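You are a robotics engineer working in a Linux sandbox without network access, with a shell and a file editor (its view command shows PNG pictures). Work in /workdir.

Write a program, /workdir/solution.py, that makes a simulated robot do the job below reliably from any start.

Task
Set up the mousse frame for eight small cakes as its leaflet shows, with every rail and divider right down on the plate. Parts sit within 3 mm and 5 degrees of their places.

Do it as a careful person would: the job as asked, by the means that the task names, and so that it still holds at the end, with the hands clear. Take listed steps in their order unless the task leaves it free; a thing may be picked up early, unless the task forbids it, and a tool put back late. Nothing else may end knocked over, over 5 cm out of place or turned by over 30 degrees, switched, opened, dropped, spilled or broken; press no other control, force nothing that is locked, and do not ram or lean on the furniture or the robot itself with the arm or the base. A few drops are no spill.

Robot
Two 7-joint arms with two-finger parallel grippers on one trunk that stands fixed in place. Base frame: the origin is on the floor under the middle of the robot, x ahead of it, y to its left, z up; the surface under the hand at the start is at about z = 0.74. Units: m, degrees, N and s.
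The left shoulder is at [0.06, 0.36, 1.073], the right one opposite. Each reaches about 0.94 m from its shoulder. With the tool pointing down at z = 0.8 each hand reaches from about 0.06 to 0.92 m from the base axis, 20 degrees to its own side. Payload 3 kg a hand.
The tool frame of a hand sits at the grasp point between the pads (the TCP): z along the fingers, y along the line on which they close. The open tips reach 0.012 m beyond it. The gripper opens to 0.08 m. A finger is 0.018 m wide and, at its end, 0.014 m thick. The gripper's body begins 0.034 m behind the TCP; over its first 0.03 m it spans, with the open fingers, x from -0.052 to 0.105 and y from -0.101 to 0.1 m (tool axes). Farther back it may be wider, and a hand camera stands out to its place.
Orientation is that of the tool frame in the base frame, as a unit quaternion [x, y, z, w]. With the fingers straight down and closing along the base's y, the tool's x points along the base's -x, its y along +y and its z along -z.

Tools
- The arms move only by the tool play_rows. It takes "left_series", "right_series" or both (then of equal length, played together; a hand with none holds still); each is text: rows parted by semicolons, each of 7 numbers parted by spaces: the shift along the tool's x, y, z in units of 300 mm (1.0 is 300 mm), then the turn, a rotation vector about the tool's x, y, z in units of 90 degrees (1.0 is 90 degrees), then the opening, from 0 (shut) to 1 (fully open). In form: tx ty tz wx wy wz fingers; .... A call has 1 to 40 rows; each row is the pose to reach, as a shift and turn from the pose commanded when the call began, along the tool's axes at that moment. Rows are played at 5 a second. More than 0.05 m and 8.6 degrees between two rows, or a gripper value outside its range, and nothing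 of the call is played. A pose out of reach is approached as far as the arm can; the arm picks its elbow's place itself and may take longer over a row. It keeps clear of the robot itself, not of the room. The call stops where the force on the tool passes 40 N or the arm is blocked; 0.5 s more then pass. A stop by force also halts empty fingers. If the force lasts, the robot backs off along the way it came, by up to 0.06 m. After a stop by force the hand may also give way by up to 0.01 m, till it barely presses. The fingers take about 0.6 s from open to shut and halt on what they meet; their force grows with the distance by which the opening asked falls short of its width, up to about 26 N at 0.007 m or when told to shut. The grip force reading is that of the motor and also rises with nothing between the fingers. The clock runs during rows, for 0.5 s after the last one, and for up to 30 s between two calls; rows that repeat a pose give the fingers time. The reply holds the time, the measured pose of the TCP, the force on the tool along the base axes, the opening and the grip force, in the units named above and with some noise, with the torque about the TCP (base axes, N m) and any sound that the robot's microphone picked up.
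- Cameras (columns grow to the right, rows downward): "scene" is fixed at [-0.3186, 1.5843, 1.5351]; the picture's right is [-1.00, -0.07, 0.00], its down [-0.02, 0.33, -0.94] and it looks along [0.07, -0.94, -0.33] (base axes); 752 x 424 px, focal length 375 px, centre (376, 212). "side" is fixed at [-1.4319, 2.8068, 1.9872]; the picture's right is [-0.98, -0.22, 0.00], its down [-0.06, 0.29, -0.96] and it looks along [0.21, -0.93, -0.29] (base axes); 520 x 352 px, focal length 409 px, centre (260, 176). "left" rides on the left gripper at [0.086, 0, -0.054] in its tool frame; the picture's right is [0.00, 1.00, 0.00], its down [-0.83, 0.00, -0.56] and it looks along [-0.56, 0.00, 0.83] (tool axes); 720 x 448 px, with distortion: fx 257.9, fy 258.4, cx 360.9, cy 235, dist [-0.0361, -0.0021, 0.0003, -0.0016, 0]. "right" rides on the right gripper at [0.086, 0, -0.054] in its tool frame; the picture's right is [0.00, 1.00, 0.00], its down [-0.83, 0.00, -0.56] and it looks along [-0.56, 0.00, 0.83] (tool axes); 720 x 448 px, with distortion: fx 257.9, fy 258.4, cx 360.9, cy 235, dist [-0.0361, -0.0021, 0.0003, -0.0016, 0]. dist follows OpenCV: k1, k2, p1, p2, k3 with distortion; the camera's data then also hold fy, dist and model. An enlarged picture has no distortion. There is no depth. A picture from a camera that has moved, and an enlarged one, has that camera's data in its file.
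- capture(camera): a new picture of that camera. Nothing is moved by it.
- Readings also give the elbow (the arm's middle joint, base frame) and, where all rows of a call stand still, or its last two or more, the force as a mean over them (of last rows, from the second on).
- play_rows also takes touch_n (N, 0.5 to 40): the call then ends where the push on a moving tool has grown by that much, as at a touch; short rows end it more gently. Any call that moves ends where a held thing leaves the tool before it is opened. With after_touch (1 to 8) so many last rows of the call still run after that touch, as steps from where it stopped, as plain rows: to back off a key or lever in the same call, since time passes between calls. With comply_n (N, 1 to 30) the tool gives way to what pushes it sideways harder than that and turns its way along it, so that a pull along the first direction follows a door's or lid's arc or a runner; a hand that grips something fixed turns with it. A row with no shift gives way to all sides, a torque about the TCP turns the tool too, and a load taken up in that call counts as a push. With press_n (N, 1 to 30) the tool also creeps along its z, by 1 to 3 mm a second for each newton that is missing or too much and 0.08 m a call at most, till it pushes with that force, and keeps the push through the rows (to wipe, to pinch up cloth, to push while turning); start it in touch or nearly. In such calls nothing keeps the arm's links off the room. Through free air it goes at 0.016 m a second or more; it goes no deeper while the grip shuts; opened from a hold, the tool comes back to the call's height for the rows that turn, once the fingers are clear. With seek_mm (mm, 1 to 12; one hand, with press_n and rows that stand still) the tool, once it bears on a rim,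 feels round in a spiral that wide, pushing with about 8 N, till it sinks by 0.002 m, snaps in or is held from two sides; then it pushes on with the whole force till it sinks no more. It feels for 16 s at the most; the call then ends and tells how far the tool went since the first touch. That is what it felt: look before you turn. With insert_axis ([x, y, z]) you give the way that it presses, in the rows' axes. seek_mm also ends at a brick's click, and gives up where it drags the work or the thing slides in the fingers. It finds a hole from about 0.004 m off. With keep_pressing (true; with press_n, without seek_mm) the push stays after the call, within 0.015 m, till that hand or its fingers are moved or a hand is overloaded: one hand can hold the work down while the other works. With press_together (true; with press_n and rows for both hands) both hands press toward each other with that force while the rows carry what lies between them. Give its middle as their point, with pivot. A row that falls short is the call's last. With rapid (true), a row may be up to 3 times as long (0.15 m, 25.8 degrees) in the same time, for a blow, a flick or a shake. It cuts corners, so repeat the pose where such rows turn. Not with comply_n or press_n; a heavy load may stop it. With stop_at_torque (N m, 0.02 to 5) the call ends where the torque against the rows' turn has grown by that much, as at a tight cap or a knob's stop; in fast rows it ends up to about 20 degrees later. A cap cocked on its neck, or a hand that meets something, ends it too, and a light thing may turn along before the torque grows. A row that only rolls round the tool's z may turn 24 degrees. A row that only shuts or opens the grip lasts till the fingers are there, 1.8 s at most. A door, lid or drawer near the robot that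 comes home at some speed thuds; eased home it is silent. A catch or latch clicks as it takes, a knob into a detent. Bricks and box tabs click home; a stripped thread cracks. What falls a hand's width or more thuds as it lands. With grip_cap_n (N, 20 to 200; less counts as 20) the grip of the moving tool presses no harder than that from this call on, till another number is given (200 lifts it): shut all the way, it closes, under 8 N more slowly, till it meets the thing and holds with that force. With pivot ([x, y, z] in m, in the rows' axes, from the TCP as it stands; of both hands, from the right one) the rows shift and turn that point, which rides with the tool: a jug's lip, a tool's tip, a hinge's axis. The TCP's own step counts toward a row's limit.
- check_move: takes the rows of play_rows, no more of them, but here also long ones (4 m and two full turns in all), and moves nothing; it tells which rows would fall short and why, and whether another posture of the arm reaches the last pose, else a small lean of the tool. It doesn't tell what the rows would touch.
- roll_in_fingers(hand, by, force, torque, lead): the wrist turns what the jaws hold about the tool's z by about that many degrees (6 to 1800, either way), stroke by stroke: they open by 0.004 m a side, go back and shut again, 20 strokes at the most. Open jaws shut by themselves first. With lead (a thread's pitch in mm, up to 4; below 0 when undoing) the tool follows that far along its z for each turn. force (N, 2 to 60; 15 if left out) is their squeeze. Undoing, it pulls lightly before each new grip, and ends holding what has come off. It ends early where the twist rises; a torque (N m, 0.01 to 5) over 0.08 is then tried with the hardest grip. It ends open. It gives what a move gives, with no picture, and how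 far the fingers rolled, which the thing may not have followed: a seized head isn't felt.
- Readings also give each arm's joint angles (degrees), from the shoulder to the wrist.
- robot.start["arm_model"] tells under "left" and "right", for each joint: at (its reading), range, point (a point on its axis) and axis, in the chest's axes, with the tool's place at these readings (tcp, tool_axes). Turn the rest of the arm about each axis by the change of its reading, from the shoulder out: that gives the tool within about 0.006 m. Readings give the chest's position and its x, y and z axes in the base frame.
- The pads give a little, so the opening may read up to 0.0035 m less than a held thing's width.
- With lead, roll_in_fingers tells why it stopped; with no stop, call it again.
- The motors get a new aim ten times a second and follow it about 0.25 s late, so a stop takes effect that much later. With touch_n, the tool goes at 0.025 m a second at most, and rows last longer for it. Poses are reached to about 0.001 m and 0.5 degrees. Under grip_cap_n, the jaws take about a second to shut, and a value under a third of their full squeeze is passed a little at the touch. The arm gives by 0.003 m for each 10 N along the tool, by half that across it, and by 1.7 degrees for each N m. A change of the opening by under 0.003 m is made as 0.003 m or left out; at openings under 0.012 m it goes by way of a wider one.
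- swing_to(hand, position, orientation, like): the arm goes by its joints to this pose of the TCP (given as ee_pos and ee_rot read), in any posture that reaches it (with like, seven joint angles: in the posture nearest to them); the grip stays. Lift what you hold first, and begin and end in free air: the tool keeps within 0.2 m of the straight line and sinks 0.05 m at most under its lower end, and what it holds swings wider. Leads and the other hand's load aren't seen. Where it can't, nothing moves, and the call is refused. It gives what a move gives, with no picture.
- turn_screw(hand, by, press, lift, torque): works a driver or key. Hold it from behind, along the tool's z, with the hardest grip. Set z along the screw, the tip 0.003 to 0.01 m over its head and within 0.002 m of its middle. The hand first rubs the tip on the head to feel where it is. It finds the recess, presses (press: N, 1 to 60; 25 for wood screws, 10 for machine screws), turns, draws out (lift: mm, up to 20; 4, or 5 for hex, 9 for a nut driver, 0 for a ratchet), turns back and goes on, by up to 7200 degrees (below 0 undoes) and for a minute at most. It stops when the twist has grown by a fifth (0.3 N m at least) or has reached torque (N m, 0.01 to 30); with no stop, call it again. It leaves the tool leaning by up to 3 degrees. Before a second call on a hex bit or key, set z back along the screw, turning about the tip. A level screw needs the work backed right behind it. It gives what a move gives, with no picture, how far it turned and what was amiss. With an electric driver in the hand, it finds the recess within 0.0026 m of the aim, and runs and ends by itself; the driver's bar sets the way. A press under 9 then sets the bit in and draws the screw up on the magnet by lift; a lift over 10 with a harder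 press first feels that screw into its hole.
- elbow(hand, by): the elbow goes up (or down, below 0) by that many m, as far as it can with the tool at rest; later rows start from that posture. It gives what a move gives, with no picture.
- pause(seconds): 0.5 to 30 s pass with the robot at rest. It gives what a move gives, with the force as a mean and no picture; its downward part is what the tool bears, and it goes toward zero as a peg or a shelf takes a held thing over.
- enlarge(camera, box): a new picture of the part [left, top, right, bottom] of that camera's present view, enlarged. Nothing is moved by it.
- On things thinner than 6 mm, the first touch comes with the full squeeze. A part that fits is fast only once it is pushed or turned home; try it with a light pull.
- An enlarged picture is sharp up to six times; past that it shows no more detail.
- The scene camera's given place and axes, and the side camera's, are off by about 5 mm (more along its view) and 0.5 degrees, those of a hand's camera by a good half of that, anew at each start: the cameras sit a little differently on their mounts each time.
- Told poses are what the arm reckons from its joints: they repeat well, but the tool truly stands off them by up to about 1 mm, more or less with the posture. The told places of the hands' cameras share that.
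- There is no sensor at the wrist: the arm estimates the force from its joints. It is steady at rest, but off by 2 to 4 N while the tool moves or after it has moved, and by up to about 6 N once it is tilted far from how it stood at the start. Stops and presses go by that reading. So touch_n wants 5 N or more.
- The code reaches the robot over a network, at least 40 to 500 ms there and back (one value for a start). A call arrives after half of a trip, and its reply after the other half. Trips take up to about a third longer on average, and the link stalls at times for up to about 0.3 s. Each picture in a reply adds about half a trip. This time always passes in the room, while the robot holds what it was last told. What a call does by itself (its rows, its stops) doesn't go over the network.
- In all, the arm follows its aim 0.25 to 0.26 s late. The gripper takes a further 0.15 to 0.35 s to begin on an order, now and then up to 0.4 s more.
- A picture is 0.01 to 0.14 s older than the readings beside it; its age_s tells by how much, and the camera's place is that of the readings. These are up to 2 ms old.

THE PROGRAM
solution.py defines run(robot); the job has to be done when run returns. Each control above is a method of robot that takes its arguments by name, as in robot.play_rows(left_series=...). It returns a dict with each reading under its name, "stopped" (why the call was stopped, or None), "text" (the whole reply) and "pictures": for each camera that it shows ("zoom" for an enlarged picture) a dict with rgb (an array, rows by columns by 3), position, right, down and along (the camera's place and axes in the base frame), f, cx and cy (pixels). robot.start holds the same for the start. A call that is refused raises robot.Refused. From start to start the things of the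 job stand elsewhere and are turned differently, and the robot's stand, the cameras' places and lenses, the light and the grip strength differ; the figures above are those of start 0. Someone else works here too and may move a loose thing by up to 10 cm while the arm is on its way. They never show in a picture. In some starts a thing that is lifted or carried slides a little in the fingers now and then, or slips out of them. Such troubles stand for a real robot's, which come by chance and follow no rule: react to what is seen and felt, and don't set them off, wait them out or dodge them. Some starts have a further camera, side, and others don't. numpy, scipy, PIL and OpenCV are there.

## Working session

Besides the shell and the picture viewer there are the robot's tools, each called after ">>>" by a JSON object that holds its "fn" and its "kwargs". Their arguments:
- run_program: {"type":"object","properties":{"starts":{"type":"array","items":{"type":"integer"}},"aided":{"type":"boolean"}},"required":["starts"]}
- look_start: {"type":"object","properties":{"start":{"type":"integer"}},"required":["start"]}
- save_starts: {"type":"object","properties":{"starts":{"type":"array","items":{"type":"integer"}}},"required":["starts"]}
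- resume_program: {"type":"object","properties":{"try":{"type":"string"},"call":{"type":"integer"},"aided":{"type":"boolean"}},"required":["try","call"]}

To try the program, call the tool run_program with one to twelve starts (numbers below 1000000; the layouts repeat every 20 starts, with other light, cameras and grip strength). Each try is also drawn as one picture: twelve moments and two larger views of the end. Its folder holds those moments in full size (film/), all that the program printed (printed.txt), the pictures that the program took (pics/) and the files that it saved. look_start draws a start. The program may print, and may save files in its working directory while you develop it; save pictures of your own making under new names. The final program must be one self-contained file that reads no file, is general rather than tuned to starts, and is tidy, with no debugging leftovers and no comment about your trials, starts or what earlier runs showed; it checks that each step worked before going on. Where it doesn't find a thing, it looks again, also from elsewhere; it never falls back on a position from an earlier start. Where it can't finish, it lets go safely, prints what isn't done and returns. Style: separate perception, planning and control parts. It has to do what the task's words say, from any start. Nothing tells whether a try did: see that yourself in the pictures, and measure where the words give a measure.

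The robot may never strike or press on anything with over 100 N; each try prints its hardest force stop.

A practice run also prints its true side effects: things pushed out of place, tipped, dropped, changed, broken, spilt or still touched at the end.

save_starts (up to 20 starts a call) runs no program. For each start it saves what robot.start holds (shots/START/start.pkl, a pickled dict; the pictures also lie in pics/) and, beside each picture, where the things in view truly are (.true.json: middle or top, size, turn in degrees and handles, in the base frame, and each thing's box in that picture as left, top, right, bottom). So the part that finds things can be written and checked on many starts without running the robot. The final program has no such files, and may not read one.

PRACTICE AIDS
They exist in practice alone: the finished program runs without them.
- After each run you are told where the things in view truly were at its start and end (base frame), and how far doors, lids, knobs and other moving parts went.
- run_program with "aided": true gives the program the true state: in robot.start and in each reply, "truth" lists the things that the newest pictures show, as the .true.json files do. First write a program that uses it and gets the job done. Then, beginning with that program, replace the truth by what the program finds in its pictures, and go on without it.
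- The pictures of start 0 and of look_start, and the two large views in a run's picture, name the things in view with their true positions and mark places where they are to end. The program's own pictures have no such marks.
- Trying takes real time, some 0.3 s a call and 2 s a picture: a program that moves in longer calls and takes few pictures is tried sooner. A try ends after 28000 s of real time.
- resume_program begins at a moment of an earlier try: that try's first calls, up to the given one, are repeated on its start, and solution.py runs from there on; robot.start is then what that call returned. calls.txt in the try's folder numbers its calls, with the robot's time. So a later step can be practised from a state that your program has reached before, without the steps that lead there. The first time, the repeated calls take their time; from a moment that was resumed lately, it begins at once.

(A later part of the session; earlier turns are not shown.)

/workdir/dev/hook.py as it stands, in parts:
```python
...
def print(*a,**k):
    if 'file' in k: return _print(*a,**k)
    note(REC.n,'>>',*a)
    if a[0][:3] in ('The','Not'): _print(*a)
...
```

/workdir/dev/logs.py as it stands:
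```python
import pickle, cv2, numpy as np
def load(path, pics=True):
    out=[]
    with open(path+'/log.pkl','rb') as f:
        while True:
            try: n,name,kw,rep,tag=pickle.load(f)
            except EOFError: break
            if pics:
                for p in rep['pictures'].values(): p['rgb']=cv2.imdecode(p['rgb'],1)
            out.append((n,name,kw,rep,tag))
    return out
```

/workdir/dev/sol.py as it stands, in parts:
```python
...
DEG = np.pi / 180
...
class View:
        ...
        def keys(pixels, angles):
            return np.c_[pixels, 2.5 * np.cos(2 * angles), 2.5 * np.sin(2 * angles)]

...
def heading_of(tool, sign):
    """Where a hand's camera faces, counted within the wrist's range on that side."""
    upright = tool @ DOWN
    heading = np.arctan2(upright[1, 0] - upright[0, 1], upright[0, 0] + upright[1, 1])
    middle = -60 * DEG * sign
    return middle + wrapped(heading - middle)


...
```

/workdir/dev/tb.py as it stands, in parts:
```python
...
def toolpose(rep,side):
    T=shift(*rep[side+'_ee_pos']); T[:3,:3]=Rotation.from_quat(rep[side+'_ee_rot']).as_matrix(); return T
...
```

>>> {"fn": "run_program", "kwargs": {"starts": [0,3,4,10,11,12,13,14,15,19], "aided": true}}

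```text
start 0: the program ran to its end; ended at 426 s after 333 calls; force stops 0; side effects: mf wall1 is still touched; picture: runs/011_start0/film.png
truly, at the start (base frame, m): mousse frame plate middle [0.575, 0.051, 0.754], turned -155.0 degrees; long silver rail middle [0.535, 0.354, 0.766], turned -9.0 degrees; long silver rail middle [0.529, 0.319, 0.766], turned -9.0 degrees; long silver rail middle [0.524, 0.283, 0.766], turned -9.0 degrees; teal divider middle [0.638, -0.156, 0.766], turned 16.0 degrees; teal divider middle [0.648, -0.191, 0.766], turned 16.0 degrees; teal divider middle [0.658, -0.225, 0.766], turned 16.0 degrees; teal divider middle [0.668, -0.26, 0.766], turned 16.0 degrees; teal divider middle [0.678, -0.294, 0.766], turned 16.0 degrees; short drying rack middle [0.658, -0.225, 0.749], turned -74.0 degrees; blue bridge bar middle [0.575, -0.48, 0.744], turned -90.0 degrees; strainer disc middle [0.46, -0.5, 0.752], turned -90.0 degrees; long drying rack middle [0.529, 0.319, 0.749], turned -99.0 degrees; frame leaflet middle [0.86, 0.136, 0.873], turned -85.0 degrees; red knob middle [0.64, -0.5, 0.754], turned 90.0 degrees
truly, at the end (base frame, m): mousse frame plate middle [0.575, 0.051, 0.754], turned -155.0 degrees; long silver rail middle [0.553, 0.097, 0.769], turned 25.0 degrees; long silver rail middle [0.597, 0.003, 0.769], turned 25.0 degrees; long silver rail middle [0.576, 0.051, 0.769], turned 25.0 degrees; teal divider middle [0.575, 0.051, 0.769], turned 115.0 degrees; teal divider middle [0.648, -0.195, 0.808], turned 16.0 degrees; teal divider middle [0.659, -0.229, 0.766], turned 16.0 degrees; teal divider middle [0.669, -0.264, 0.766], turned 16.0 degrees; teal divider middle [0.679, -0.298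, 0.766], turned 16.0 degrees; short drying rack middle [0.659, -0.229, 0.749], turned -74.0 degrees; long drying rack middle [0.529, 0.319, 0.749], turned -99.0 degrees; blue bridge bar middle [0.575, -0.48, 0.744], turned -90.0 degrees; frame leaflet middle [0.86, 0.136, 0.873], turned -85.0 degrees
Not done, because the inner divider couldn't be set. Still to be set: inner divider, inner divider, outer divider, outer divider.

start 3: the program ran to its end; ended at 364 s after 208 calls; force stops 0; side effects: none; picture: runs/011_start3/film.png
truly, at the start (base frame, m): mousse frame plate middle [0.496, 0.049, 0.754], turned -172.0 degrees; long silver rail middle [0.466, 0.274, 0.766], turned 5.0 degrees; long silver rail middle [0.469, 0.238, 0.766], turned 5.0 degrees; long silver rail middle [0.473, 0.203, 0.766], turned 5.0 degrees; teal divider middle [0.512, -0.113, 0.766], turned 26.0 degrees; teal divider middle [0.528, -0.145, 0.766], turned 26.0 degrees; teal divider middle [0.543, -0.177, 0.766], turned 26.0 degrees; teal divider middle [0.559, -0.21, 0.766], turned 26.0 degrees; teal divider middle [0.575, -0.242, 0.766], turned 26.0 degrees; long drying rack middle [0.469, 0.238, 0.749], turned -85.0 degrees; short drying rack middle [0.543, -0.177, 0.749], turned -64.0 degrees; blue bridge bar middle [0.525, -0.48, 0.744], turned -90.0 degrees; red knob middle [0.59, -0.5, 0.754], turned 90.0 degrees; strainer disc middle [0.41, -0.5, 0.752], turned -90.0 degrees; frame leaflet middle [0.789, 0.115, 0.873], turned -92.0 degrees; glaze depositor middle [0.455, -0.69, 0.842], turned -90.0 degrees
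truly, at the end (base frame, m): mousse frame plate middle [0.496, 0.049, 0.754], turned -172.0 degrees; long silver rail middle [0.488, 0.101, 0.769], turned 8.0 degrees; long silver rail middle [0.504, -0.002, 0.769], turned 8.0 degrees; long silver rail middle [0.496, 0.049, 0.769], turned 8.0 degrees; teal divider middle [0.496, 0.049, 0.769], turned 98.0 degrees; teal divider middle [0.449, 0.042, 0.769], turned 98.0 degrees; teal divider middle [0.544, 0.056, 0.769], turned 98.0 degrees; teal divider middle [0.401, 0.035, 0.769], turned 98.0 degrees; teal divider middle [0.591, 0.063, 0.769], turned 99.0 degrees; strainer disc middle [0.41, -0.5, 0.752], turned -90.0 degrees; blue bridge bar middle [0.525, -0.48, 0.744], turned -90.0 degrees; long drying rack middle [0.47, 0.237, 0.749], turned -85.0 degrees; red knob middle [0.59, -0.5, 0.754], turned 90.0 degrees; glaze depositor middle [0.455, -0.69, 0.842], turned -90.0 degrees; short drying rack middle [0.544, -0.179, 0.749], turned -64.0 degrees
The frame is set up.

start 4: the program ran to its end; ended at 322 s after 212 calls; force stops 0; side effects: none; picture: runs/011_start4/film.png
truly, at the start (base frame, m): mousse frame plate middle [0.499, 0.056, 0.754], turned 97.0 degrees; long silver rail middle [0.63, 0.37, 0.766], turned -10.0 degrees; long silver rail middle [0.624, 0.335, 0.766], turned -10.0 degrees; long silver rail middle [0.618, 0.299, 0.766], turned -10.0 degrees; teal divider middle [0.442, -0.138, 0.766], turned 0.0 degrees; teal divider middle [0.442, -0.174, 0.766], turned 0.0 degrees; teal divider middle [0.442, -0.21, 0.766], turned 0.0 degrees; teal divider middle [0.442, -0.246, 0.766], turned 0.0 degrees; teal divider middle [0.442, -0.282, 0.766], turned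 0.0 degrees; short drying rack middle [0.442, -0.21, 0.749], turned -90.0 degrees; long drying rack middle [0.624, 0.335, 0.749], turned -100.0 degrees; frame leaflet middle [0.81, -0.073, 0.873], turned -96.0 degrees; blue bridge bar middle [0.575, -0.48, 0.744], turned -90.0 degrees; red knob middle [0.64, -0.5, 0.754], turned 90.0 degrees; strainer disc middle [0.46, -0.5, 0.752], turned -90.0 degrees
truly, at the end (base frame, m): mousse frame plate middle [0.499, 0.056, 0.754], turned 97.0 degrees; long silver rail middle [0.55, 0.062, 0.769], turned -83.0 degrees; long silver rail middle [0.447, 0.05, 0.769], turned -83.0 degrees; long silver rail middle [0.499, 0.056, 0.769], turned -83.0 degrees; teal divider middle [0.499, 0.056, 0.769], turned 7.0 degrees; teal divider middle [0.493, 0.104, 0.769], turned 7.0 degrees; teal divider middle [0.505, 0.008, 0.769], turned 7.0 degrees; teal divider middle [0.487, 0.151, 0.769], turned 7.0 degrees; teal divider middle [0.51, -0.039, 0.769], turned 7.0 degrees; strainer disc middle [0.46, -0.5, 0.752], turned -90.0 degrees; blue bridge bar middle [0.575, -0.48, 0.744], turned -90.0 degrees; short drying rack middle [0.442, -0.21, 0.749], turned -90.0 degrees; glaze depositor middle [0.505, -0.69, 0.842], turned -90.0 degrees; red knob middle [0.64, -0.5, 0.754], turned 90.0 degrees; long drying rack middle [0.624, 0.335, 0.749], turned -100.0 degrees
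The frame is set up.

start 10: the program ran to its end; ended at 340 s after 210 calls; force stops 0; side effects: none; picture: runs/011_start10/film.png
truly, at the start (base frame, m): mousse frame plate middle [0.557, 0.1, 0.754], turned 82.0 degrees; long silver rail middle [0.549, 0.392, 0.766], turned 21.0 degrees; long silver rail middle [0.561, 0.359, 0.766], turned 21.0 degrees; long silver rail middle [0.574, 0.325, 0.766], turned 21.0 degrees; teal divider middle [0.41, -0.103, 0.766], turned 38.0 degrees; teal divider middle [0.432, -0.131, 0.766], turned 38.0 degrees; teal divider middle [0.454, -0.16, 0.766], turned 38.0 degrees; teal divider middle [0.477, -0.188, 0.766], turned 38.0 degrees; teal divider middle [0.499, -0.217, 0.766], turned 38.0 degrees; long drying rack middle [0.561, 0.359, 0.749], turned -69.0 degrees; short drying rack middle [0.454, -0.16, 0.749], turned -52.0 degrees; red knob middle [0.59, -0.45, 0.754], turned 90.0 degrees; blue bridge bar middle [0.525, -0.43, 0.744], turned -90.0 degrees; frame leaflet middle [0.818, 0.031, 0.873], turned -75.0 degrees; strainer disc middle [0.41, -0.45, 0.752], turned -90.0 degrees
truly, at the end (base frame, m): mousse frame plate middle [0.557, 0.1, 0.754], turned 82.0 degrees; long silver rail middle [0.505, 0.107, 0.769], turned -98.0 degrees; long silver rail middle [0.608, 0.093, 0.769], turned -98.0 degrees; long silver rail middle [0.557, 0.1, 0.769], turned -98.0 degrees; teal divider middle [0.557, 0.1, 0.769], turned -7.0 degrees; teal divider middle [0.563, 0.148, 0.769], turned -8.0 degrees; teal divider middle [0.551, 0.053, 0.769], turned -8.0 degrees; teal divider middle [0.569, 0.195, 0.769], turned -8.0 degrees; teal divider middle [0.544, 0.005, 0.769], turned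 -8.0 degrees; strainer disc middle [0.41, -0.45, 0.752], turned -90.0 degrees; blue bridge bar middle [0.525, -0.43, 0.744], turned -90.0 degrees; glaze depositor middle [0.455, -0.64, 0.842], turned -90.0 degrees; long drying rack middle [0.561, 0.36, 0.749], turned -69.0 degrees; red knob middle [0.59, -0.45, 0.754], turned 90.0 degrees; short drying rack middle [0.454, -0.159, 0.749], turned -52.0 degrees
The frame is set up.

start 11: the program ran to its end; ended at 367 s after 215 calls; force stops 0; side effects: none; picture: runs/011_start11/film.png
truly, at the start (base frame, m): mousse frame plate middle [0.493, 0.064, 0.754], turned -15.0 degrees; long silver rail middle [0.52, 0.345, 0.766], turned 1.0 degrees; long silver rail middle [0.521, 0.309, 0.766], turned 1.0 degrees; long silver rail middle [0.522, 0.273, 0.766], turned 1.0 degrees; teal divider middle [0.571, -0.115, 0.766], turned -35.0 degrees; teal divider middle [0.55, -0.145, 0.766], turned -35.0 degrees; teal divider middle [0.53, -0.174, 0.766], turned -35.0 degrees; teal divider middle [0.509, -0.204, 0.766], turned -35.0 degrees; teal divider middle [0.489, -0.234, 0.766], turned -35.0 degrees; short drying rack middle [0.53, -0.174, 0.749], turned -125.0 degrees; long drying rack middle [0.521, 0.309, 0.749], turned -89.0 degrees; blue bridge bar middle [0.525, -0.48, 0.744], turned -90.0 degrees; strainer disc middle [0.41, -0.5, 0.752], turned -90.0 degrees; red knob middle [0.59, -0.5, 0.754], turned 90.0 degrees; frame leaflet middle [0.82, -0.025, 0.873], turned -93.0 degrees
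truly, at the end (base frame, m): mousse frame plate middle [0.493, 0.064, 0.754], turned -15.0 degrees; long silver rail middle [0.507, 0.114, 0.769], turned -15.0 degrees; long silver rail middle [0.479, 0.014, 0.769], turned -15.0 degrees; long silver rail middle [0.493, 0.064, 0.769], turned -15.0 degrees; teal divider middle [0.494, 0.064, 0.769], turned 75.0 degrees; teal divider middle [0.447, 0.076, 0.769], turned 75.0 degrees; teal divider middle [0.539, 0.051, 0.769], turned 75.0 degrees; teal divider middle [0.4, 0.089, 0.769], turned 75.0 degrees; teal divider middle [0.586, 0.038, 0.769], turned 74.0 degrees; strainer disc middle [0.41, -0.5, 0.752], turned -90.0 degrees; blue bridge bar middle [0.525, -0.48, 0.744], turned -90.0 degrees; long drying rack middle [0.521, 0.309, 0.749], turned -89.0 degrees; red knob middle [0.59, -0.5, 0.754], turned 90.0 degrees; glaze depositor middle [0.455, -0.69, 0.842], turned -90.0 degrees; short drying rack middle [0.529, -0.176, 0.749], turned -125.0 degrees
The frame is set up.

start 12: the program ran to its end; ended at 425 s after 293 calls; force stops 0; side effects: none; picture: runs/011_start12/film.png
truly, at the start (base frame, m): mousse frame plate middle [0.584, 0.058, 0.754], turned 51.0 degrees; long silver rail middle [0.494, 0.356, 0.766], turned 30.0 degrees; long silver rail middle [0.512, 0.325, 0.766], turned 30.0 degrees; long silver rail middle [0.529, 0.294, 0.766], turned 30.0 degrees; teal divider middle [0.657, -0.14, 0.766], turned -6.0 degrees; teal divider middle [0.654, -0.176, 0.766], turned -6.0 degrees; teal divider middle [0.65, -0.211, 0.766], turned -6.0 degrees; teal divider middle [0.647, -0.247, 0.766], turned -6.0 degrees; teal divider middle [0.643, -0.283, 0.766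], turned -6.0 degrees; long drying rack middle [0.512, 0.325, 0.749], turned -60.0 degrees; short drying rack middle [0.65, -0.211, 0.749], turned -96.0 degrees; blue bridge bar middle [0.575, -0.48, 0.744], turned -90.0 degrees; strainer disc middle [0.46, -0.5, 0.752], turned -90.0 degrees
truly, at the end (base frame, m): mousse frame plate middle [0.584, 0.058, 0.754], turned 51.0 degrees; long silver rail middle [0.543, 0.091, 0.769], turned 51.0 degrees; long silver rail middle [0.624, 0.026, 0.769], turned 51.0 degrees; long silver rail middle [0.584, 0.059, 0.769], turned 51.0 degrees; teal divider middle [0.584, 0.058, 0.769], turned -39.0 degrees; teal divider middle [0.614, 0.096, 0.769], turned -39.0 degrees; teal divider middle [0.554, 0.021, 0.769], turned -39.0 degrees; teal divider middle [0.644, 0.133, 0.769], turned -39.0 degrees; teal divider middle [0.524, -0.016, 0.769], turned -39.0 degrees; strainer disc middle [0.46, -0.5, 0.752], turned -90.0 degrees; long drying rack middle [0.512, 0.325, 0.749], turned -60.0 degrees; blue bridge bar middle [0.575, -0.48, 0.744], turned -90.0 degrees; glaze depositor middle [0.505, -0.69, 0.842], turned -90.0 degrees; red knob middle [0.64, -0.5, 0.754], turned 90.0 degrees
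The frame is set up.

start 13: the program ran to its end; ended at 828 s after 323 calls; force stops 0; side effects: none; picture: runs/011_start13/film.png
truly, at the start (base frame, m): mousse frame plate middle [0.461, -0.038, 0.754], turned -41.0 degrees; long silver rail middle [0.519, 0.275, 0.766], turned 20.0 degrees; long silver rail middle [0.532, 0.241, 0.766], turned 20.0 degrees; long silver rail middle [0.544, 0.207, 0.766], turned 20.0 degrees; teal divider middle [0.466, -0.23, 0.766], turned 9.0 degrees; teal divider middle [0.471, -0.265, 0.766], turned 9.0 degrees; teal divider middle [0.477, -0.301, 0.766], turned 9.0 degrees; teal divider middle [0.483, -0.336, 0.766], turned 9.0 degrees; teal divider middle [0.488, -0.372, 0.766], turned 9.0 degrees; long drying rack middle [0.532, 0.241, 0.749], turned -70.0 degrees; frame leaflet middle [0.776, 0.064, 0.873], turned -90.0 degrees; short drying rack middle [0.477, -0.301, 0.749], turned -81.0 degrees; red knob middle [0.59, -0.6, 0.754], turned 90.0 degrees; blue bridge bar middle [0.525, -0.58, 0.744], turned -90.0 degrees; strainer disc middle [0.41, -0.6, 0.752], turned -90.0 degrees
truly, at the end (base frame, m): mousse frame plate middle [0.461, -0.038, 0.754], turned -41.0 degrees; long silver rail middle [0.427, -0.077, 0.769], turned -41.0 degrees; long silver rail middle [0.462, -0.038, 0.769], turned -41.0 degrees; long silver rail middle [0.556, 0.174, 0.751], turned 20.0 degrees; teal divider middle [0.466, -0.23, 0.766], turned 9.0 degrees; teal divider middle [0.471, -0.265, 0.766], turned 9.0 degrees; teal divider middle [0.477, -0.301, 0.766], turned 9.0 degrees; teal divider middle [0.483, -0.336, 0.766], turned 9.0 degrees; teal divider middle [0.488, -0.372, 0.766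], turned 9.0 degrees; short drying rack middle [0.477, -0.301, 0.749], turned -81.0 degrees; strainer disc middle [0.41, -0.6, 0.752], turned -90.0 degrees; blue bridge bar middle [0.525, -0.58, 0.744], turned -90.0 degrees; long drying rack middle [0.531, 0.242, 0.749], turned -70.0 degrees; red knob middle [0.59, -0.6, 0.754], turned 90.0 degrees
Not done, because the outer rail couldn't be set. Still to be set: outer rail, middle divider, inner divider, inner divider, outer divider, outer divider.

start 14: the program ran to its end; ended at 314 s after 229 calls; force stops 0; side effects: none; picture: runs/011_start14/film.png
truly, at the start (base frame, m): mousse frame plate middle [0.484, 0.022, 0.754], turned 176.0 degrees; long silver rail middle [0.548, 0.269, 0.766], turned 9.0 degrees; long silver rail middle [0.554, 0.233, 0.766], turned 9.0 degrees; long silver rail middle [0.559, 0.198, 0.766], turned 9.0 degrees; teal divider middle [0.534, -0.205, 0.766], turned -2.0 degrees; teal divider middle [0.532, -0.241, 0.766], turned -2.0 degrees; teal divider middle [0.531, -0.277, 0.766], turned -2.0 degrees; teal divider middle [0.529, -0.313, 0.766], turned -2.0 degrees; teal divider middle [0.528, -0.349, 0.766], turned -2.0 degrees; short drying rack middle [0.531, -0.277, 0.749], turned -92.0 degrees; long drying rack middle [0.554, 0.233, 0.749], turned -81.0 degrees; blue bridge bar middle [0.525, -0.53, 0.744], turned -90.0 degrees; red knob middle [0.59, -0.55, 0.754], turned 90.0 degrees; frame leaflet middle [0.837, -0.012, 0.873], turned -90.0 degrees; strainer disc middle [0.41, -0.55, 0.752], turned -90.0 degrees
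truly, at the end (base frame, m): mousse frame plate middle [0.484, 0.022, 0.754], turned 176.0 degrees; long silver rail middle [0.487, 0.074, 0.769], turned -4.0 degrees; long silver rail middle [0.48, -0.03, 0.769], turned -4.0 degrees; long silver rail middle [0.484, 0.022, 0.769], turned -4.0 degrees; teal divider middle [0.484, 0.022, 0.769], turned 86.0 degrees; teal divider middle [0.436, 0.026, 0.769], turned 86.0 degrees; teal divider middle [0.531, 0.019, 0.769], turned 86.0 degrees; teal divider middle [0.388, 0.029, 0.769], turned 86.0 degrees; teal divider middle [0.579, 0.015, 0.769], turned 86.0 degrees; strainer disc middle [0.41, -0.55, 0.752], turned -90.0 degrees; blue bridge bar middle [0.525, -0.53, 0.744], turned -90.0 degrees; short drying rack middle [0.531, -0.277, 0.749], turned -92.0 degrees; red knob middle [0.59, -0.55, 0.754], turned 90.0 degrees; long drying rack middle [0.553, 0.233, 0.749], turned -81.0 degrees; glaze depositor middle [0.455, -0.74, 0.842], turned -90.0 degrees
The frame is set up.

start 15: the program ran to its end; ended at 280 s after 208 calls; force stops 0; side effects: none; picture: runs/011_start15/film.png
truly, at the start (base frame, m): mousse frame plate middle [0.46, 0.059, 0.754], turned 163.0 degrees; long silver rail middle [0.495, 0.374, 0.766], turned -14.0 degrees; long silver rail middle [0.487, 0.339, 0.766], turned -14.0 degrees; long silver rail middle [0.478, 0.304, 0.766], turned -14.0 degrees; teal divider middle [0.498, -0.186, 0.766], turned -34.0 degrees; teal divider middle [0.478, -0.216, 0.766], turned -34.0 degrees; teal divider middle [0.459, -0.246, 0.766], turned -34.0 degrees; teal divider middle [0.439, -0.276, 0.766], turned -34.0 degrees; teal divider middle [0.419, -0.306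, 0.766], turned -34.0 degrees; frame leaflet middle [0.757, 0.007, 0.873], turned -81.0 degrees; long drying rack middle [0.487, 0.339, 0.749], turned -104.0 degrees; short drying rack middle [0.459, -0.246, 0.749], turned -124.0 degrees; red knob middle [0.54, -0.5, 0.754], turned 90.0 degrees; blue bridge bar middle [0.475, -0.48, 0.744], turned -90.0 degrees; strainer disc middle [0.36, -0.5, 0.752], turned -90.0 degrees
truly, at the end (base frame, m): mousse frame plate middle [0.46, 0.059, 0.754], turned 163.0 degrees; long silver rail middle [0.475, 0.109, 0.769], turned -17.0 degrees; long silver rail middle [0.445, 0.01, 0.769], turned -17.0 degrees; long silver rail middle [0.46, 0.06, 0.769], turned -17.0 degrees; teal divider middle [0.46, 0.059, 0.769], turned 73.0 degrees; teal divider middle [0.415, 0.074, 0.769], turned 73.0 degrees; teal divider middle [0.506, 0.045, 0.769], turned 73.0 degrees; teal divider middle [0.368, 0.088, 0.769], turned 73.0 degrees; teal divider middle [0.552, 0.031, 0.769], turned 73.0 degrees; strainer disc middle [0.36, -0.5, 0.752], turned -90.0 degrees; blue bridge bar middle [0.475, -0.48, 0.744], turned -90.0 degrees; long drying rack middle [0.487, 0.339, 0.749], turned -104.0 degrees; red knob middle [0.54, -0.5, 0.754], turned 90.0 degrees; short drying rack middle [0.458, -0.247, 0.749], turned -124.0 degrees; glaze depositor middle [0.405, -0.69, 0.842], turned -90.0 degrees
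The frame is set up.

start 19: the program ran to its end; ended at 559 s after 456 calls; force stops 0; side effects: mf wall4 is still touched; picture: runs/011_start19/film.png
truly, at the start (base frame, m): mousse frame plate middle [0.595, 0.009, 0.754], turned 24.0 degrees; long silver rail middle [0.503, 0.274, 0.766], turned 26.0 degrees; long silver rail middle [0.519, 0.241, 0.766], turned 26.0 degrees; long silver rail middle [0.535, 0.209, 0.766], turned 26.0 degrees; teal divider middle [0.776, -0.095, 0.766], turned 10.0 degrees; teal divider middle [0.783, -0.13, 0.766], turned 10.0 degrees; teal divider middle [0.789, -0.166, 0.766], turned 10.0 degrees; teal divider middle [0.796, -0.201, 0.766], turned 10.0 degrees; teal divider middle [0.802, -0.236, 0.766], turned 10.0 degrees; long drying rack middle [0.519, 0.241, 0.749], turned -64.0 degrees; frame leaflet middle [0.885, 0.23, 0.873], turned -38.0 degrees
truly, at the end (base frame, m): mousse frame plate middle [0.595, 0.009, 0.754], turned 24.0 degrees; long silver rail middle [0.574, 0.057, 0.769], turned 24.0 degrees; long silver rail middle [0.616, -0.038, 0.769], turned 24.0 degrees; long silver rail middle [0.595, 0.01, 0.769], turned 24.0 degrees; teal divider middle [0.596, 0.01, 0.769], turned 114.0 degrees; teal divider middle [0.551, -0.01, 0.769], turned 114.0 degrees; teal divider middle [0.639, 0.029, 0.769], turned 114.0 degrees; teal divider middle [0.507, -0.029, 0.769], turned -67.0 degrees; teal divider middle [0.8, -0.238, 0.807], turned 10.0 degrees; short drying rack middle [0.791, -0.168, 0.749], turned -80.0 degrees; blue bridge bar middle [1.029, -0.357, 0.744], turned -45.0 degrees; strainer disc middle [0.962, -0.453, 0.752], turned -45.0 degrees; red knob middle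 [1.089, -0.325, 0.754], turned 135.0 degrees; long drying rack middle [0.519, 0.242, 0.749], turned -65.0 degrees
Not done, because the outer divider couldn't be set. Still to be set: outer divider.
```

```bash
cd /workdir; cat > dev/nn.sh <<'E'
#!/bin/sh
# notes without the routine lines
for d in "$@"; do echo "== $d"; grep -v -E "^cal|^leafl|held True .* \[-?[01]\.. -?[01]\.. [0-3]\.. -?[01]\.. -?[01]\.. |set True .* h -?0\.|force on the tool changed by as much|^[0-9]+ (middle|outer|inner)" /workdir/runs/$d/notes.txt | cut -c1-150 | awk '{k=$0; sub(/^ *[0-9]+ /,"",k); c[k]++; if (c[k]<=2) print}' | head -${N:-30}; done
E
chmod +x dev/nn.sh; dev/nn.sh 011_start0 011_start12 011_start13 011_start19; N=8 dev/nn.sh 011_start{3,4,10,11,14,15}
```

```text
== 011_start0
  67 stop 4 (left hand): the held thing left the tool; the commanded p
67 >> outer rail: the rail slipped out of the fingers
  76 stand plate True 0.58/488
  76 part False 0.55/10 T[0.6 -7.2 -4.4] tilt 0
  76 loose True 0.54/775 [528.8 318.8 765.0] yaw 171 tilt 0 T[-0.2 -0.2 -1.0] tilt 0
  80 grip left faces [0.0 -0.0 2.0 0.0 0.4 180.0] open 16 head -9
  117 part False 0.40/101 T[0.4 -3.2 1.5] tilt 0
117 >> middle divider: the divider was not where it had been
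  126 stand rack False 0.56/97
  126 loose True 0.75/387 [637.2 -155.8 767.0] yaw 16 tilt 0 T[-0.8 0.2 1.0] tilt 0
  130 grip right faces [0.0 0.0 2.0 0.0 -0.0 0.0] open 16 head 16
  135 right hand would fall short: row 4, 5, 6 (row 4: the arm would meet the other arm; short by 0.043 m and 16.0 d
  137 right hand would fall short: row 5, 6 (row 5: joint 1, 7 at its end (1 is at the shoulder); short by 0.039 m a
  159 right hand would fall short: row 5, 6 (row 5: joint 1, 7 at its end (1 is at the shoulder); short by 0.045 m a
  160 right hand would fall short: row 5, 6 (row 5: joint 1 at its end (1 is at the shoulder); short by 0.025 m and 
  167 put_back True
  176 right hand would fall short: row 5, 6 (row 5: joint 1, 7 at its end (1 is at the shoulder); short by 0.045 m a
  177 right hand would fall short: row 5, 6 (row 5: joint 1 at its end (1 is at the shoulder); short by 0.025 m and 
  184 put_back True
  193 right hand would fall short: row 5, 6 (row 5: joint 1, 7 at its end (1 is at the shoulder); short by 0.046 m a
  194 right hand would fall short: row 6, 7 (row 6: joint 1 at its end (1 is at the shoulder); short by 0.023 m and 
  210 right hand would fall short: row 5, 6 (row 5: joint 1, 7 at its end (1 is at the shoulder); short by 0.046 m a
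  211 right hand would fall short: row 5, 6 (row 5: joint 1, 2 at its end (1 is at the shoulder); short by 0.024 m a
  228 right hand would fall short: row 6, 7 (row 6: joint 1 at its end (1 is at the shoulder); short by 0.024 m and 
  245 right hand would fall short: row 6, 7 (row 6: joint 1 at its end (1 is at the shoulder); short by 0.025 m and 
  296 right hand would fall short: row 6, 7 (row 6: joint 1 at its end (1 is at the shoulder); short by 0.025 m and 
299 >> inner divider: the right arm was stopped on its way
  300 right hand would fall short: row 5, 6 (row 5: joint 1, 7 at its end (1 is at the shoulder); short by 0.043 m a
  301 right hand would fall short: row 5, 6 (row 5: joint 1 at its end (1 is at the shoulder); short by 0.022 m and 
303 >> inner divider: the right arm was stopped on its way
== 011_start12
  14 right hand would fall short: row 5, 6 (row 5: the arm is stretched; short by 0.014 m and 8.0 degrees; no clear
  87 stop 4 (left hand): the held thing left the tool; the commanded p
87 >> outer rail: the rail slipped out of the fingers
  96 stand plate True 0.51/814
  96 loose True 0.49/658 [492.9 355.6 766.6] yaw -150 tilt 1 T[-0.1 0.6 0.6] tilt 0
  100 grip left faces [0.0 -0.1 2.0 0.0 1.6 180.0] open 17 head 30
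  106 stop 8 (left hand): the held thing left the tool; the commanded p
106 >> outer rail: the rail slipped out of the fingers
  115 loose True 0.75/768 [544.7 189.3 741.5] yaw 37 tilt 90 T[-0.3 0.3 -0.5] tilt 90
  119 grip left pinch [-58.0 10.0 0.0 -90.0 -0.0 0.0] open 50 head 37
  130 held True 0.58/331 [-56.8 0.1 10.7 -89.2 -0.2 0.6] T[-0.2 0.9 -0.1] tilt 45
  137 take_over 
  143 held True 0.66/227 [2.1 -0.2 0.8 -0.0 0.3 0.2] T[-1.2 -0.9 0.2] tilt 0
  172 stand rack True 0.46/708
  177 stop 4 (right hand): the held thing left the tool; the commanded 
177 >> inner divider: the divider slipped out of the fingers
  186 stand plate False 0.45/48
  186 stand rack False 0.46/110
  186 stand rack True 0.45/1872
  186 loose True 0.68/418 [652.3 -177.1 767.6] yaw 174 tilt 7 T[-1.7 -0.1 1.6] tilt 7
  190 grip right faces [-0.0 0.4 2.0 0.0 -10.6 179.7] open 16 head -6
  243 set True 0.83/194 [0.4 -0.0 0.7 0.1 -0.2 -0.1] h 1.0 T[-1.6 -0.6 -0.5] tilt 0
  253 stop 8 (right hand): the held thing left the tool; the commanded 
253 >> outer divider: the divider slipped out of the fingers
  262 stand rack False 0.38/164
  262 loose True 0.76/477 [550.6 -161.4 769.7] yaw 157 tilt 8 T[-1.4 0.6 0.7] tilt 8
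  266 grip right faces [0.0 0.1 2.0 0.0 -3.7 180.0] open 17 head -23
  282 left hand would fall short: row 4, 5, 6, 7, 8 (row 4: the arm would meet the other arm; short by 0.01 m and 4.
  292 inspect []
292 >> The frame is set up.
== 011_start13
  13 right hand would fall short: row 5, 6 (row 5: the arm would meet the other arm; short by 0.03 m and 19.0 degre
  47 stop 4 (left hand): the held thing left the tool; the commanded p
47 >> middle rail: the rail slipped out of the fingers
  56 stand plate False 0.00/0
  56 stand rack False 0.40/108
  56 loose True 0.52/815 [556.8 174.0 750.8] yaw 20 tilt 118 T[0.8 0.0 -0.2] tilt 117
  56 pick_up False
  56 drag False
  86 stand plate False 0.81/17
  86 stand rack False 0.46/120
  86 loose True 0.55/847 [556.9 174.0 751.4] yaw -160 tilt 117 T[0.9 -0.0 0.4] tilt 117
  86 pick_up False
  86 drag False
  114 stand plate False 0.76/19
  114 stand rack False 0.41/132
  114 loose True 0.55/844 [556.7 174.0 751.0] yaw 20 tilt 117 T[0.7 0.0 -0.0] tilt 117
114 >> outer rail: no rail can be gripped
  123 stand plate False 0.63/28
  123 stand rack True 0.43/130
  123 part False 0.00/0 T[1.4 -1.2 0.0] tilt 0
  123 part False 0.00/6 T[0.5 -1.6 0.0] tilt 0
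  123 part False 0.49/7 T[0.6 -1.1 0.1] tilt 0
  123 part False 0.42/12 T[0.8 -1.6 0.1] tilt 0
  123 loose True 0.56/844 [556.6 174.0 751.2] yaw 20 tilt 117 T[0.6 -0.0 0.2] tilt 117
123 >> outer rail: no rail can be gripped
  132 stand plate False 0.80/19
  132 stand rack True 0.44/121
  132 part False 0.00/0 T[3.0 -1.1 -0.4] tilt 0
  132 part False 0.00/9 T[1.6 -1.7 -0.4] tilt 0
  132 part False 0.44/11 T[1.2 -1.2 -0.3] tilt 0
== 011_start19
  13 right hand would fall short: row 4, 5, 6 (row 4: the arm would meet the other arm; short by 0.02 m and 12.0 de
  87 stop 4 (left hand): the held thing left the tool; the commanded p
87 >> outer rail: the rail slipped out of the fingers
  96 stand plate True 0.58/726
  96 loose True 0.54/710 [502.8 274.3 765.3] yaw 25 tilt 0 T[-0.2 0.3 -0.7] tilt 0
  100 grip left faces [0.0 0.0 2.0 0.5 -0.0 -0.0] open 16 head 25
118 >> middle divider: the divider was not where it had been
  121 stand rack True 0.45/804
121 >> middle divider: the divider was not where it had been
  124 stand rack True 0.47/748
  125 right hand would fall short: row 1 (row 1: joint 1, 2 at its end (1 is at the shoulder); short by 0.01 m and 0
  128 stand rack True 0.47/748
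  129 right hand would fall short: row 1 (row 1: joint 1, 2 at its end (1 is at the shoulder); short by 0.01 m and 0
  132 stand rack True 0.46/781
137 >> middle divider: the fingers missed the divider
  145 right hand would fall short: row 2, 3, 4, 5 (row 2: joint 1 at its end (1 is at the shoulder); short by 0.006 
  146 right hand would fall short: row 3, 4, 5 (row 3: joint 1 at its end (1 is at the shoulder); short by 0.005 m a
  149 stand plate False 0.70/89
  149 stand rack False 0.63/109
  149 stand rack True 0.42/2099
  149 loose True 0.74/424 [776.5 -95.2 766.4] yaw -170 tilt 0 T[0.5 -0.2 0.4] tilt 0
  153 right hand would fall short: row 1 (row 1: joint 1, 2 at its end (1 is at the shoulder); short by 0.025 m and 
  157 right hand would fall short: row 1 (row 1: joint 1, 2 at its end (1 is at the shoulder); short by 0.013 m and 
  161 right hand would fall short: row 1 (row 1: joint 1, 2 at its end (1 is at the shoulder); short by 0.028 m and 
  165 right hand would fall short: row 1 (row 1: joint 1, 2 at its end (1 is at the shoulder); short by 0.025 m and 
  169 right hand would fall short: row 1 (row 1: joint 1, 2 at its end (1 is at the shoulder); short by 0.026 m and 
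  170 left hand would fall short: row 6, 7 (row 6: the arm would meet the other arm; short by 0.104 m and 1.0 degree
171 >> middle divider: the right arm was stopped on its way
  178 right hand would fall short: row 2, 3, 4, 5 (row 2: joint 1 at its end (1 is at the shoulder); short by 0.005 
  179 right hand would fall short: row 3, 4, 5 (row 3: joint 1 at its end (1 is at the shoulder); short by 0.005 m a
== 011_start3
  109 left hand would fall short: row 3, 4, 5 (row 3: joint 2, 4 at its end (1 is at the shoulder); short by 0.006 m
  110 left hand would fall short: row 4, 5, 6 (row 4: joint 2, 4 at its end (1 is at the shoulder); short by 0.006 m
  206 inspect []
206 >> The frame is set up.
cpu 52
== 011_start4
  6 stand rack True 0.43/954
  38 stand rack True 0.45/898
  106 right hand would fall short: row 3, 4 (row 3: the arm would meet the other arm; short by 0.09 m and 3.0 degree
  132 held True 0.76/151 [0.3 -0.4 -0.3 0.1 -0.1 0.3] T[-1.2 0.1 0.4] tilt 0
  132 let_down False
  136 held True 0.75/151 [0.2 -0.4 -0.1 0.2 -0.1 0.3] T[-0.9 -0.3 0.1] tilt 0
  201 left hand would fall short: row 5, 6, 7, 8 (row 5: the arm would meet the other arm; short by 0.03 m and 12.0 
  211 inspect []
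== 011_start10
  10 right hand would fall short: row 4, 5, 6 (row 4: the arm would meet the other arm; short by 0.027 m and 19.0 d
  15 right hand would fall short: row 5, 6 (row 5: the arm is stretched; short by 0.016 m and 9.0 degrees; no clear
  108 right hand would fall short: row 3, 4 (row 3: the arm would meet the other arm; short by 0.105 m and 19.0 degr
  172 held True 0.76/206 [0.6 0.0 21.4 -0.1 2.5 0.1] T[-0.1 0.6 -0.3] tilt 3
  199 left hand would fall short: row 6, 7, 8 (row 6: the arm would meet the other arm; short by 0.025 m and 10.0 de
  209 inspect []
209 >> The frame is set up.
cpu 53
== 011_start11
  6 stand rack True 0.44/981
  38 stand rack True 0.44/981
  93 let_down False
  97 held True 0.67/318 [0.6 1.1 1.3 -0.7 -2.0 0.4] T[0.3 1.4 -0.1] tilt 2
  113 right hand would fall short: row 4, 5, 6, 7 (row 4: the arm would meet the other arm; short by 0.012 m and 6.0
  204 left hand would fall short: row 5, 6, 7 (row 5: the arm would meet the other arm; short by 0.052 m and 18.0 de
  214 inspect []
214 >> The frame is set up.
== 011_start14
  13 right hand would fall short: row 3, 4, 5, 6 (row 3: the arm would meet the other arm; short by 0.015 m and 9.0
  107 right hand would fall short: row 4, 5, 6 (row 4: the arm would meet the other arm; short by 0.038 m and 14.0 d
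  111 left hand would fall short: row 4, 5, 6 (row 4: joint 2, 4 at its end (1 is at the shoulder); short by 0.009 m
  112 left hand would fall short: row 4, 5 (row 4: joint 2, 4 at its end (1 is at the shoulder); short by 0.099 m an
  152 stop 1 (right hand): the held thing left the tool; the commanded 
152 >> inner divider: the divider slipped out of the fingers
  161 stand plate False 0.73/36
  161 stand plate True 0.51/728
== 011_start15
  106 right hand would fall short: row 5, 6, 7 (row 5: the arm would meet the other arm; short by 0.039 m and 17.0 d
  197 left hand would fall short: row 5, 6, 7 (row 5: the arm would meet the robot's body; short by 0.052 m and 18.0
  198 left hand would fall short: row 2, 5, 6, 7 (row 2: joint 2, 4 at its end (1 is at the shoulder); short by 0.03
  199 left hand would fall short: row 2, 3, 4, 5 (row 2: joint 2, 4 at its end (1 is at the shoulder); short by 0.05
  200 left hand would fall short: row 3, 4 (row 3: the arm would meet the other arm; short by 0.08 m and 8.0 degrees
  207 inspect []
207 >> The frame is set up.
cpu 52
```

```bash
cd /workdir/dev; cat > posture.py <<'E'
from tb import *
run,side=sys.argv[1:3]; sg=1 if side=='left' else -1
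L=load('/workdir/runs/'+run,False)
for n,name,kw,rep,tag in L[int(sys.argv[3]):int(sys.argv[4])]:
    if side+'_series' in kw and name=='play_rows' and kw[side+'_series'].count(';')>4 or n==0 or name in('swing_to','elbow'):
        T=toolpose(rep,side); print(n,np.round(T[:3,3],2),'h%4.0f t%3.0f'%(heading_of(T,sg)/DEG,np.arccos(-T[2,2])/DEG),np.round(rep[side+'_joint angles']).astype(int),np.round(rep[side+'_elbow'],2))
E
python - <<'E'
from logs import load
st=load('/workdir/runs/011_start0',False)[0][3]
m=st['arm_model']
for s in ('left','right'):
    print(s,m[s] if s=='right' else [j['range'] for j in m[s]['joints']] if 'joints' in m[s] else m[s].keys())
E
python posture.py 011_start0 right 0 165
```

```text
left dict_keys(['at', 'range', 'point', 'axis', 'slides', 'tcp', 'tool_axes'])
right {'at': [5.76, -16.21, 5.57, 142.83, 1.95, 53.38, 9.86], 'range': [[-164.0, 164.0], [-99.0, 99.0], [-164.0, 164.0], [6.0, 174.0], [-164.0, 164.0], [-33.0, 179.0], [-209.0, 119.0]], 'point': [[0.06, -0.36, 0.0], [0.06, -0.36, 0.0], [-0.0278, -0.3689, 0.3034], [0.0498, -0.353, 0.3264], [0.4012, -0.2885, 0.1632], [0.4012, -0.2885, 0.1632], [0.4878, -0.2733, 0.0561]], 'axis': [[0.0, 0.0, 1.0], [-0.1003, 0.995, 0.0], [-0.2778, -0.028, 0.9602], [-0.1926, 0.9809, -0.0271], [0.79, 0.1386, -0.5972], [-0.1727, 0.985, 0.0002], [-0.0008, 0.0, -1.0]], 'slides': [False, False, False, False, False, False, False], 'tcp': [0.4878, -0.2733, -0.0439], 'tool_axes': [[-1.0, -0.0015, 0.0008], [-0.0015, 1.0, 0.0], [-0.0008, 0.0, -1.0]]}
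0 [ 0.49 -0.27  1.03] h   0 t  0 [  6 -16   6 143   2  53  10] [ 0.05 -0.35  1.4 ]
8 [ 0.61 -0.05  0.89] h   0 t 21 [18 37 11 89  3 72 26] [ 0.3  -0.27  1.28]
12 [0.57 0.04 0.87] h  70 t  2 [ 17  33  22 106 -16  42 -22] [ 0.28 -0.26  1.3 ]
15 [0.61 0.15 0.89] h   0 t 20 [36 73 13 26  1 97 41] [ 0.32 -0.16  1.09]
18 [0.57 0.06 0.87] h -45 t  2 [ 42  33  -2 103  -1  44  85] [ 0.24 -0.2   1.29]
21 [0.53 0.05 0.86] h   0 t 16 [ 44  26  -3 119 -23  24  61] [ 0.22 -0.22  1.32]
24 [ 0.38 -0.42  1.06] h  -0 t  0 [ 17 -44 -25 156 -19  66   6] [-0.09 -0.44  1.35]
50 [ 0.51 -0.19  1.03] h  75 t 31 [ 79 -30 -65 148  -1  30 -61] [ 0.11 -0.5   1.36]
116 [ 0.64 -0.16  0.81] h  16 t  0 [ 160  -42 -140  111  -41   42   28] [ 0.32 -0.4   1.26]
119 [ 0.63 -0.18  0.9 ] h  60 t  6 [ 136  -41 -116  118  -47   47  -14] [ 0.28 -0.47  1.29]
122 [ 0.62 -0.14  0.9 ] h -36 t  6 [ 151  -34 -126  116  -45   48   88] [ 0.28 -0.41  1.31]
125 [ 0.67 -0.15  0.9 ] h  12 t 18 [ 158  -57 -122   83  -40   84   29] [ 0.35 -0.41  1.21]
139 [0.57 0.05 0.84] h 115 t  0 [ 164  -73 -107   96  -74   72  -40] [ 0.38 -0.37  1.14]
152 [ 0.65 -0.19  0.82] h  16 t  0 [ 136  -67 -111  108  -72   65   40] [ 0.33 -0.51  1.17]
```

```bash
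cd /workdir/dev; python posture.py 011_start3 left 0 210; echo; python posture.py 011_start3 right 22 150; echo;  python posture.py 011_start19 right 0 125
```

```text
0 [0.5  0.14 0.99] h  -0 t  0 [ 21  -3   6 135   1  48  26] [0.12 0.33 1.39]
11 [0.38 0.42 1.06] h  -0 tnan [  2 -41 -12 157  -9  64  -3] [-0.09  0.38  1.36]
25 [0.53 0.15 0.9 ] h  -0 t 20 [ 18  19   4 118   7  62  18] [0.23 0.3  1.35]
28 [0.49 0.06 0.87] h -70 t  2 [ 19  15  15 133  -5  31 -32] [0.2  0.29 1.36]
31 [ 0.53 -0.05  0.9 ] h  -0 t 21 [30 34  9 94  8 69 34] [0.27 0.22 1.29]
34 [0.49 0.04 0.88] h  45 t  2 [ 41  15  -4 131  -1  33  83] [0.19 0.26 1.36]
37 [0.45 0.05 0.87] h  -0 t 16 [ 44  11  -7 143 -32  16  67] [0.17 0.27 1.37]
40 [0.47 0.2  0.82] h   5 t  0 [ 19  13   2 148  -1  18  27] [0.2  0.31 1.36]
48 [0.5  0.05 0.83] h   8 t  0 [ 31  21   4 130  -4  29  46] [0.22 0.26 1.34]
61 [0.47 0.24 0.82] h   5 t  0 [ 16  12   0 151   0  17  22] [0.2  0.32 1.37]
69 [ 0.5  -0.    0.83] h   8 t  0 [ 36  26   3 122  -3  32  50] [0.23 0.23 1.32]
80 [0.47 0.27 0.82] h   5 t  0 [ 15  10  -3 153   1  16  16] [0.19 0.33 1.37]
88 [0.49 0.1  0.84] h   8 t  1 [ 29  17   2 138  -2  25  42] [0.21 0.27 1.35]
99 [0.38 0.42 1.06] h   0 t  0 [ 10 -43 -19 158 -14  64   2] [-0.09  0.41  1.36]
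112 [0.37 0.26 1.03] h -60 t 30 [ 48 -66 -54 174 -38  42 -25] [-0.07  0.61  1.24]
207 [0.38 0.42 1.06] h  -0 t  0 [ 28 -50 -36 156 -28  70  14] [-0.09  0.5   1.33]

24 [ 0.38 -0.42  1.06] h   0 t  0 [ 20 -45 -28 156 -21  67   8] [-0.09 -0.46  1.35]
50 [ 0.43 -0.19  1.02] h  75 t 30 [ 67 -43 -55 161 -17  31 -46] [ 0.05 -0.56  1.34]
100 [ 0.51 -0.11  0.82] h  26 t  0 [ 79  31 -46 132  43  33 -26] [ 0.16 -0.16  1.31]
108 [0.5  0.05 0.83] h  98 t  0 [ 73  33 -30 116  27  38 -73] [ 0.17 -0.15  1.3 ]
123 [ 0.53 -0.15  0.82] h  26 t  0 [ 74  31 -46 131  42  34 -30] [ 0.18 -0.17  1.31]
131 [0.45 0.04 0.84] h  98 t  0 [ 79  28 -32 124  26  35 -70] [ 0.14 -0.16  1.32]
142 [ 0.54 -0.18  0.82] h  26 t  0 [ 69  31 -45 131  42  33 -35] [ 0.19 -0.18  1.31]

0 [ 0.5  -0.3   1.06] h  -0 t  0 [  2 -18   5 139   2  58   6] [ 0.04 -0.35  1.4 ]
8 [ 0.63 -0.09  0.9 ] h   0 t 20 [14 37 11 89  2 73 24] [ 0.3  -0.28  1.28]
11 [0.59 0.   0.88] h  70 t  2 [ 13  32  23 107 -16  43 -26] [ 0.28 -0.28  1.3 ]
16 [0.63 0.12 0.9 ] h   0 t 20 [32 67 13 36  1 94 38] [ 0.32 -0.17  1.12]
19 [0.59 0.02 0.88] h -45 t  2 [ 36  31   0 104  -2  44  83] [ 0.25 -0.22  1.3 ]
22 [0.55 0.01 0.87] h   0 t 16 [ 38  25  -1 121 -24  24  58] [ 0.22 -0.23  1.33]
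25 [ 0.38 -0.42  1.06] h   0 t  0 [ 12 -43 -21 157 -16  65   3] [-0.09 -0.42  1.36]
51 [ 0.53 -0.23  1.02] h  75 t 31 [ 73 -25 -64 145  10  34 -73] [ 0.1  -0.48  1.38]
117 [ 0.78 -0.1   0.81] h  10 t  0 [ 164  -86 -104   62  -80   80   34] [ 0.39 -0.37  1.08]/workdir/dev/posture.py:6: RuntimeWarning: invalid value encountered in arccos
  T=toolpose(rep,side); print(n,np.round(T[:3,3],2),'h%4.0f t%3.0f'%(heading_of(T,sg)/DEG,np.arccos(-T[2,2])/DEG),np.round(rep[side+'_joint angles']).astype(int),np.round(rep[side+'_elbow'],2))
```

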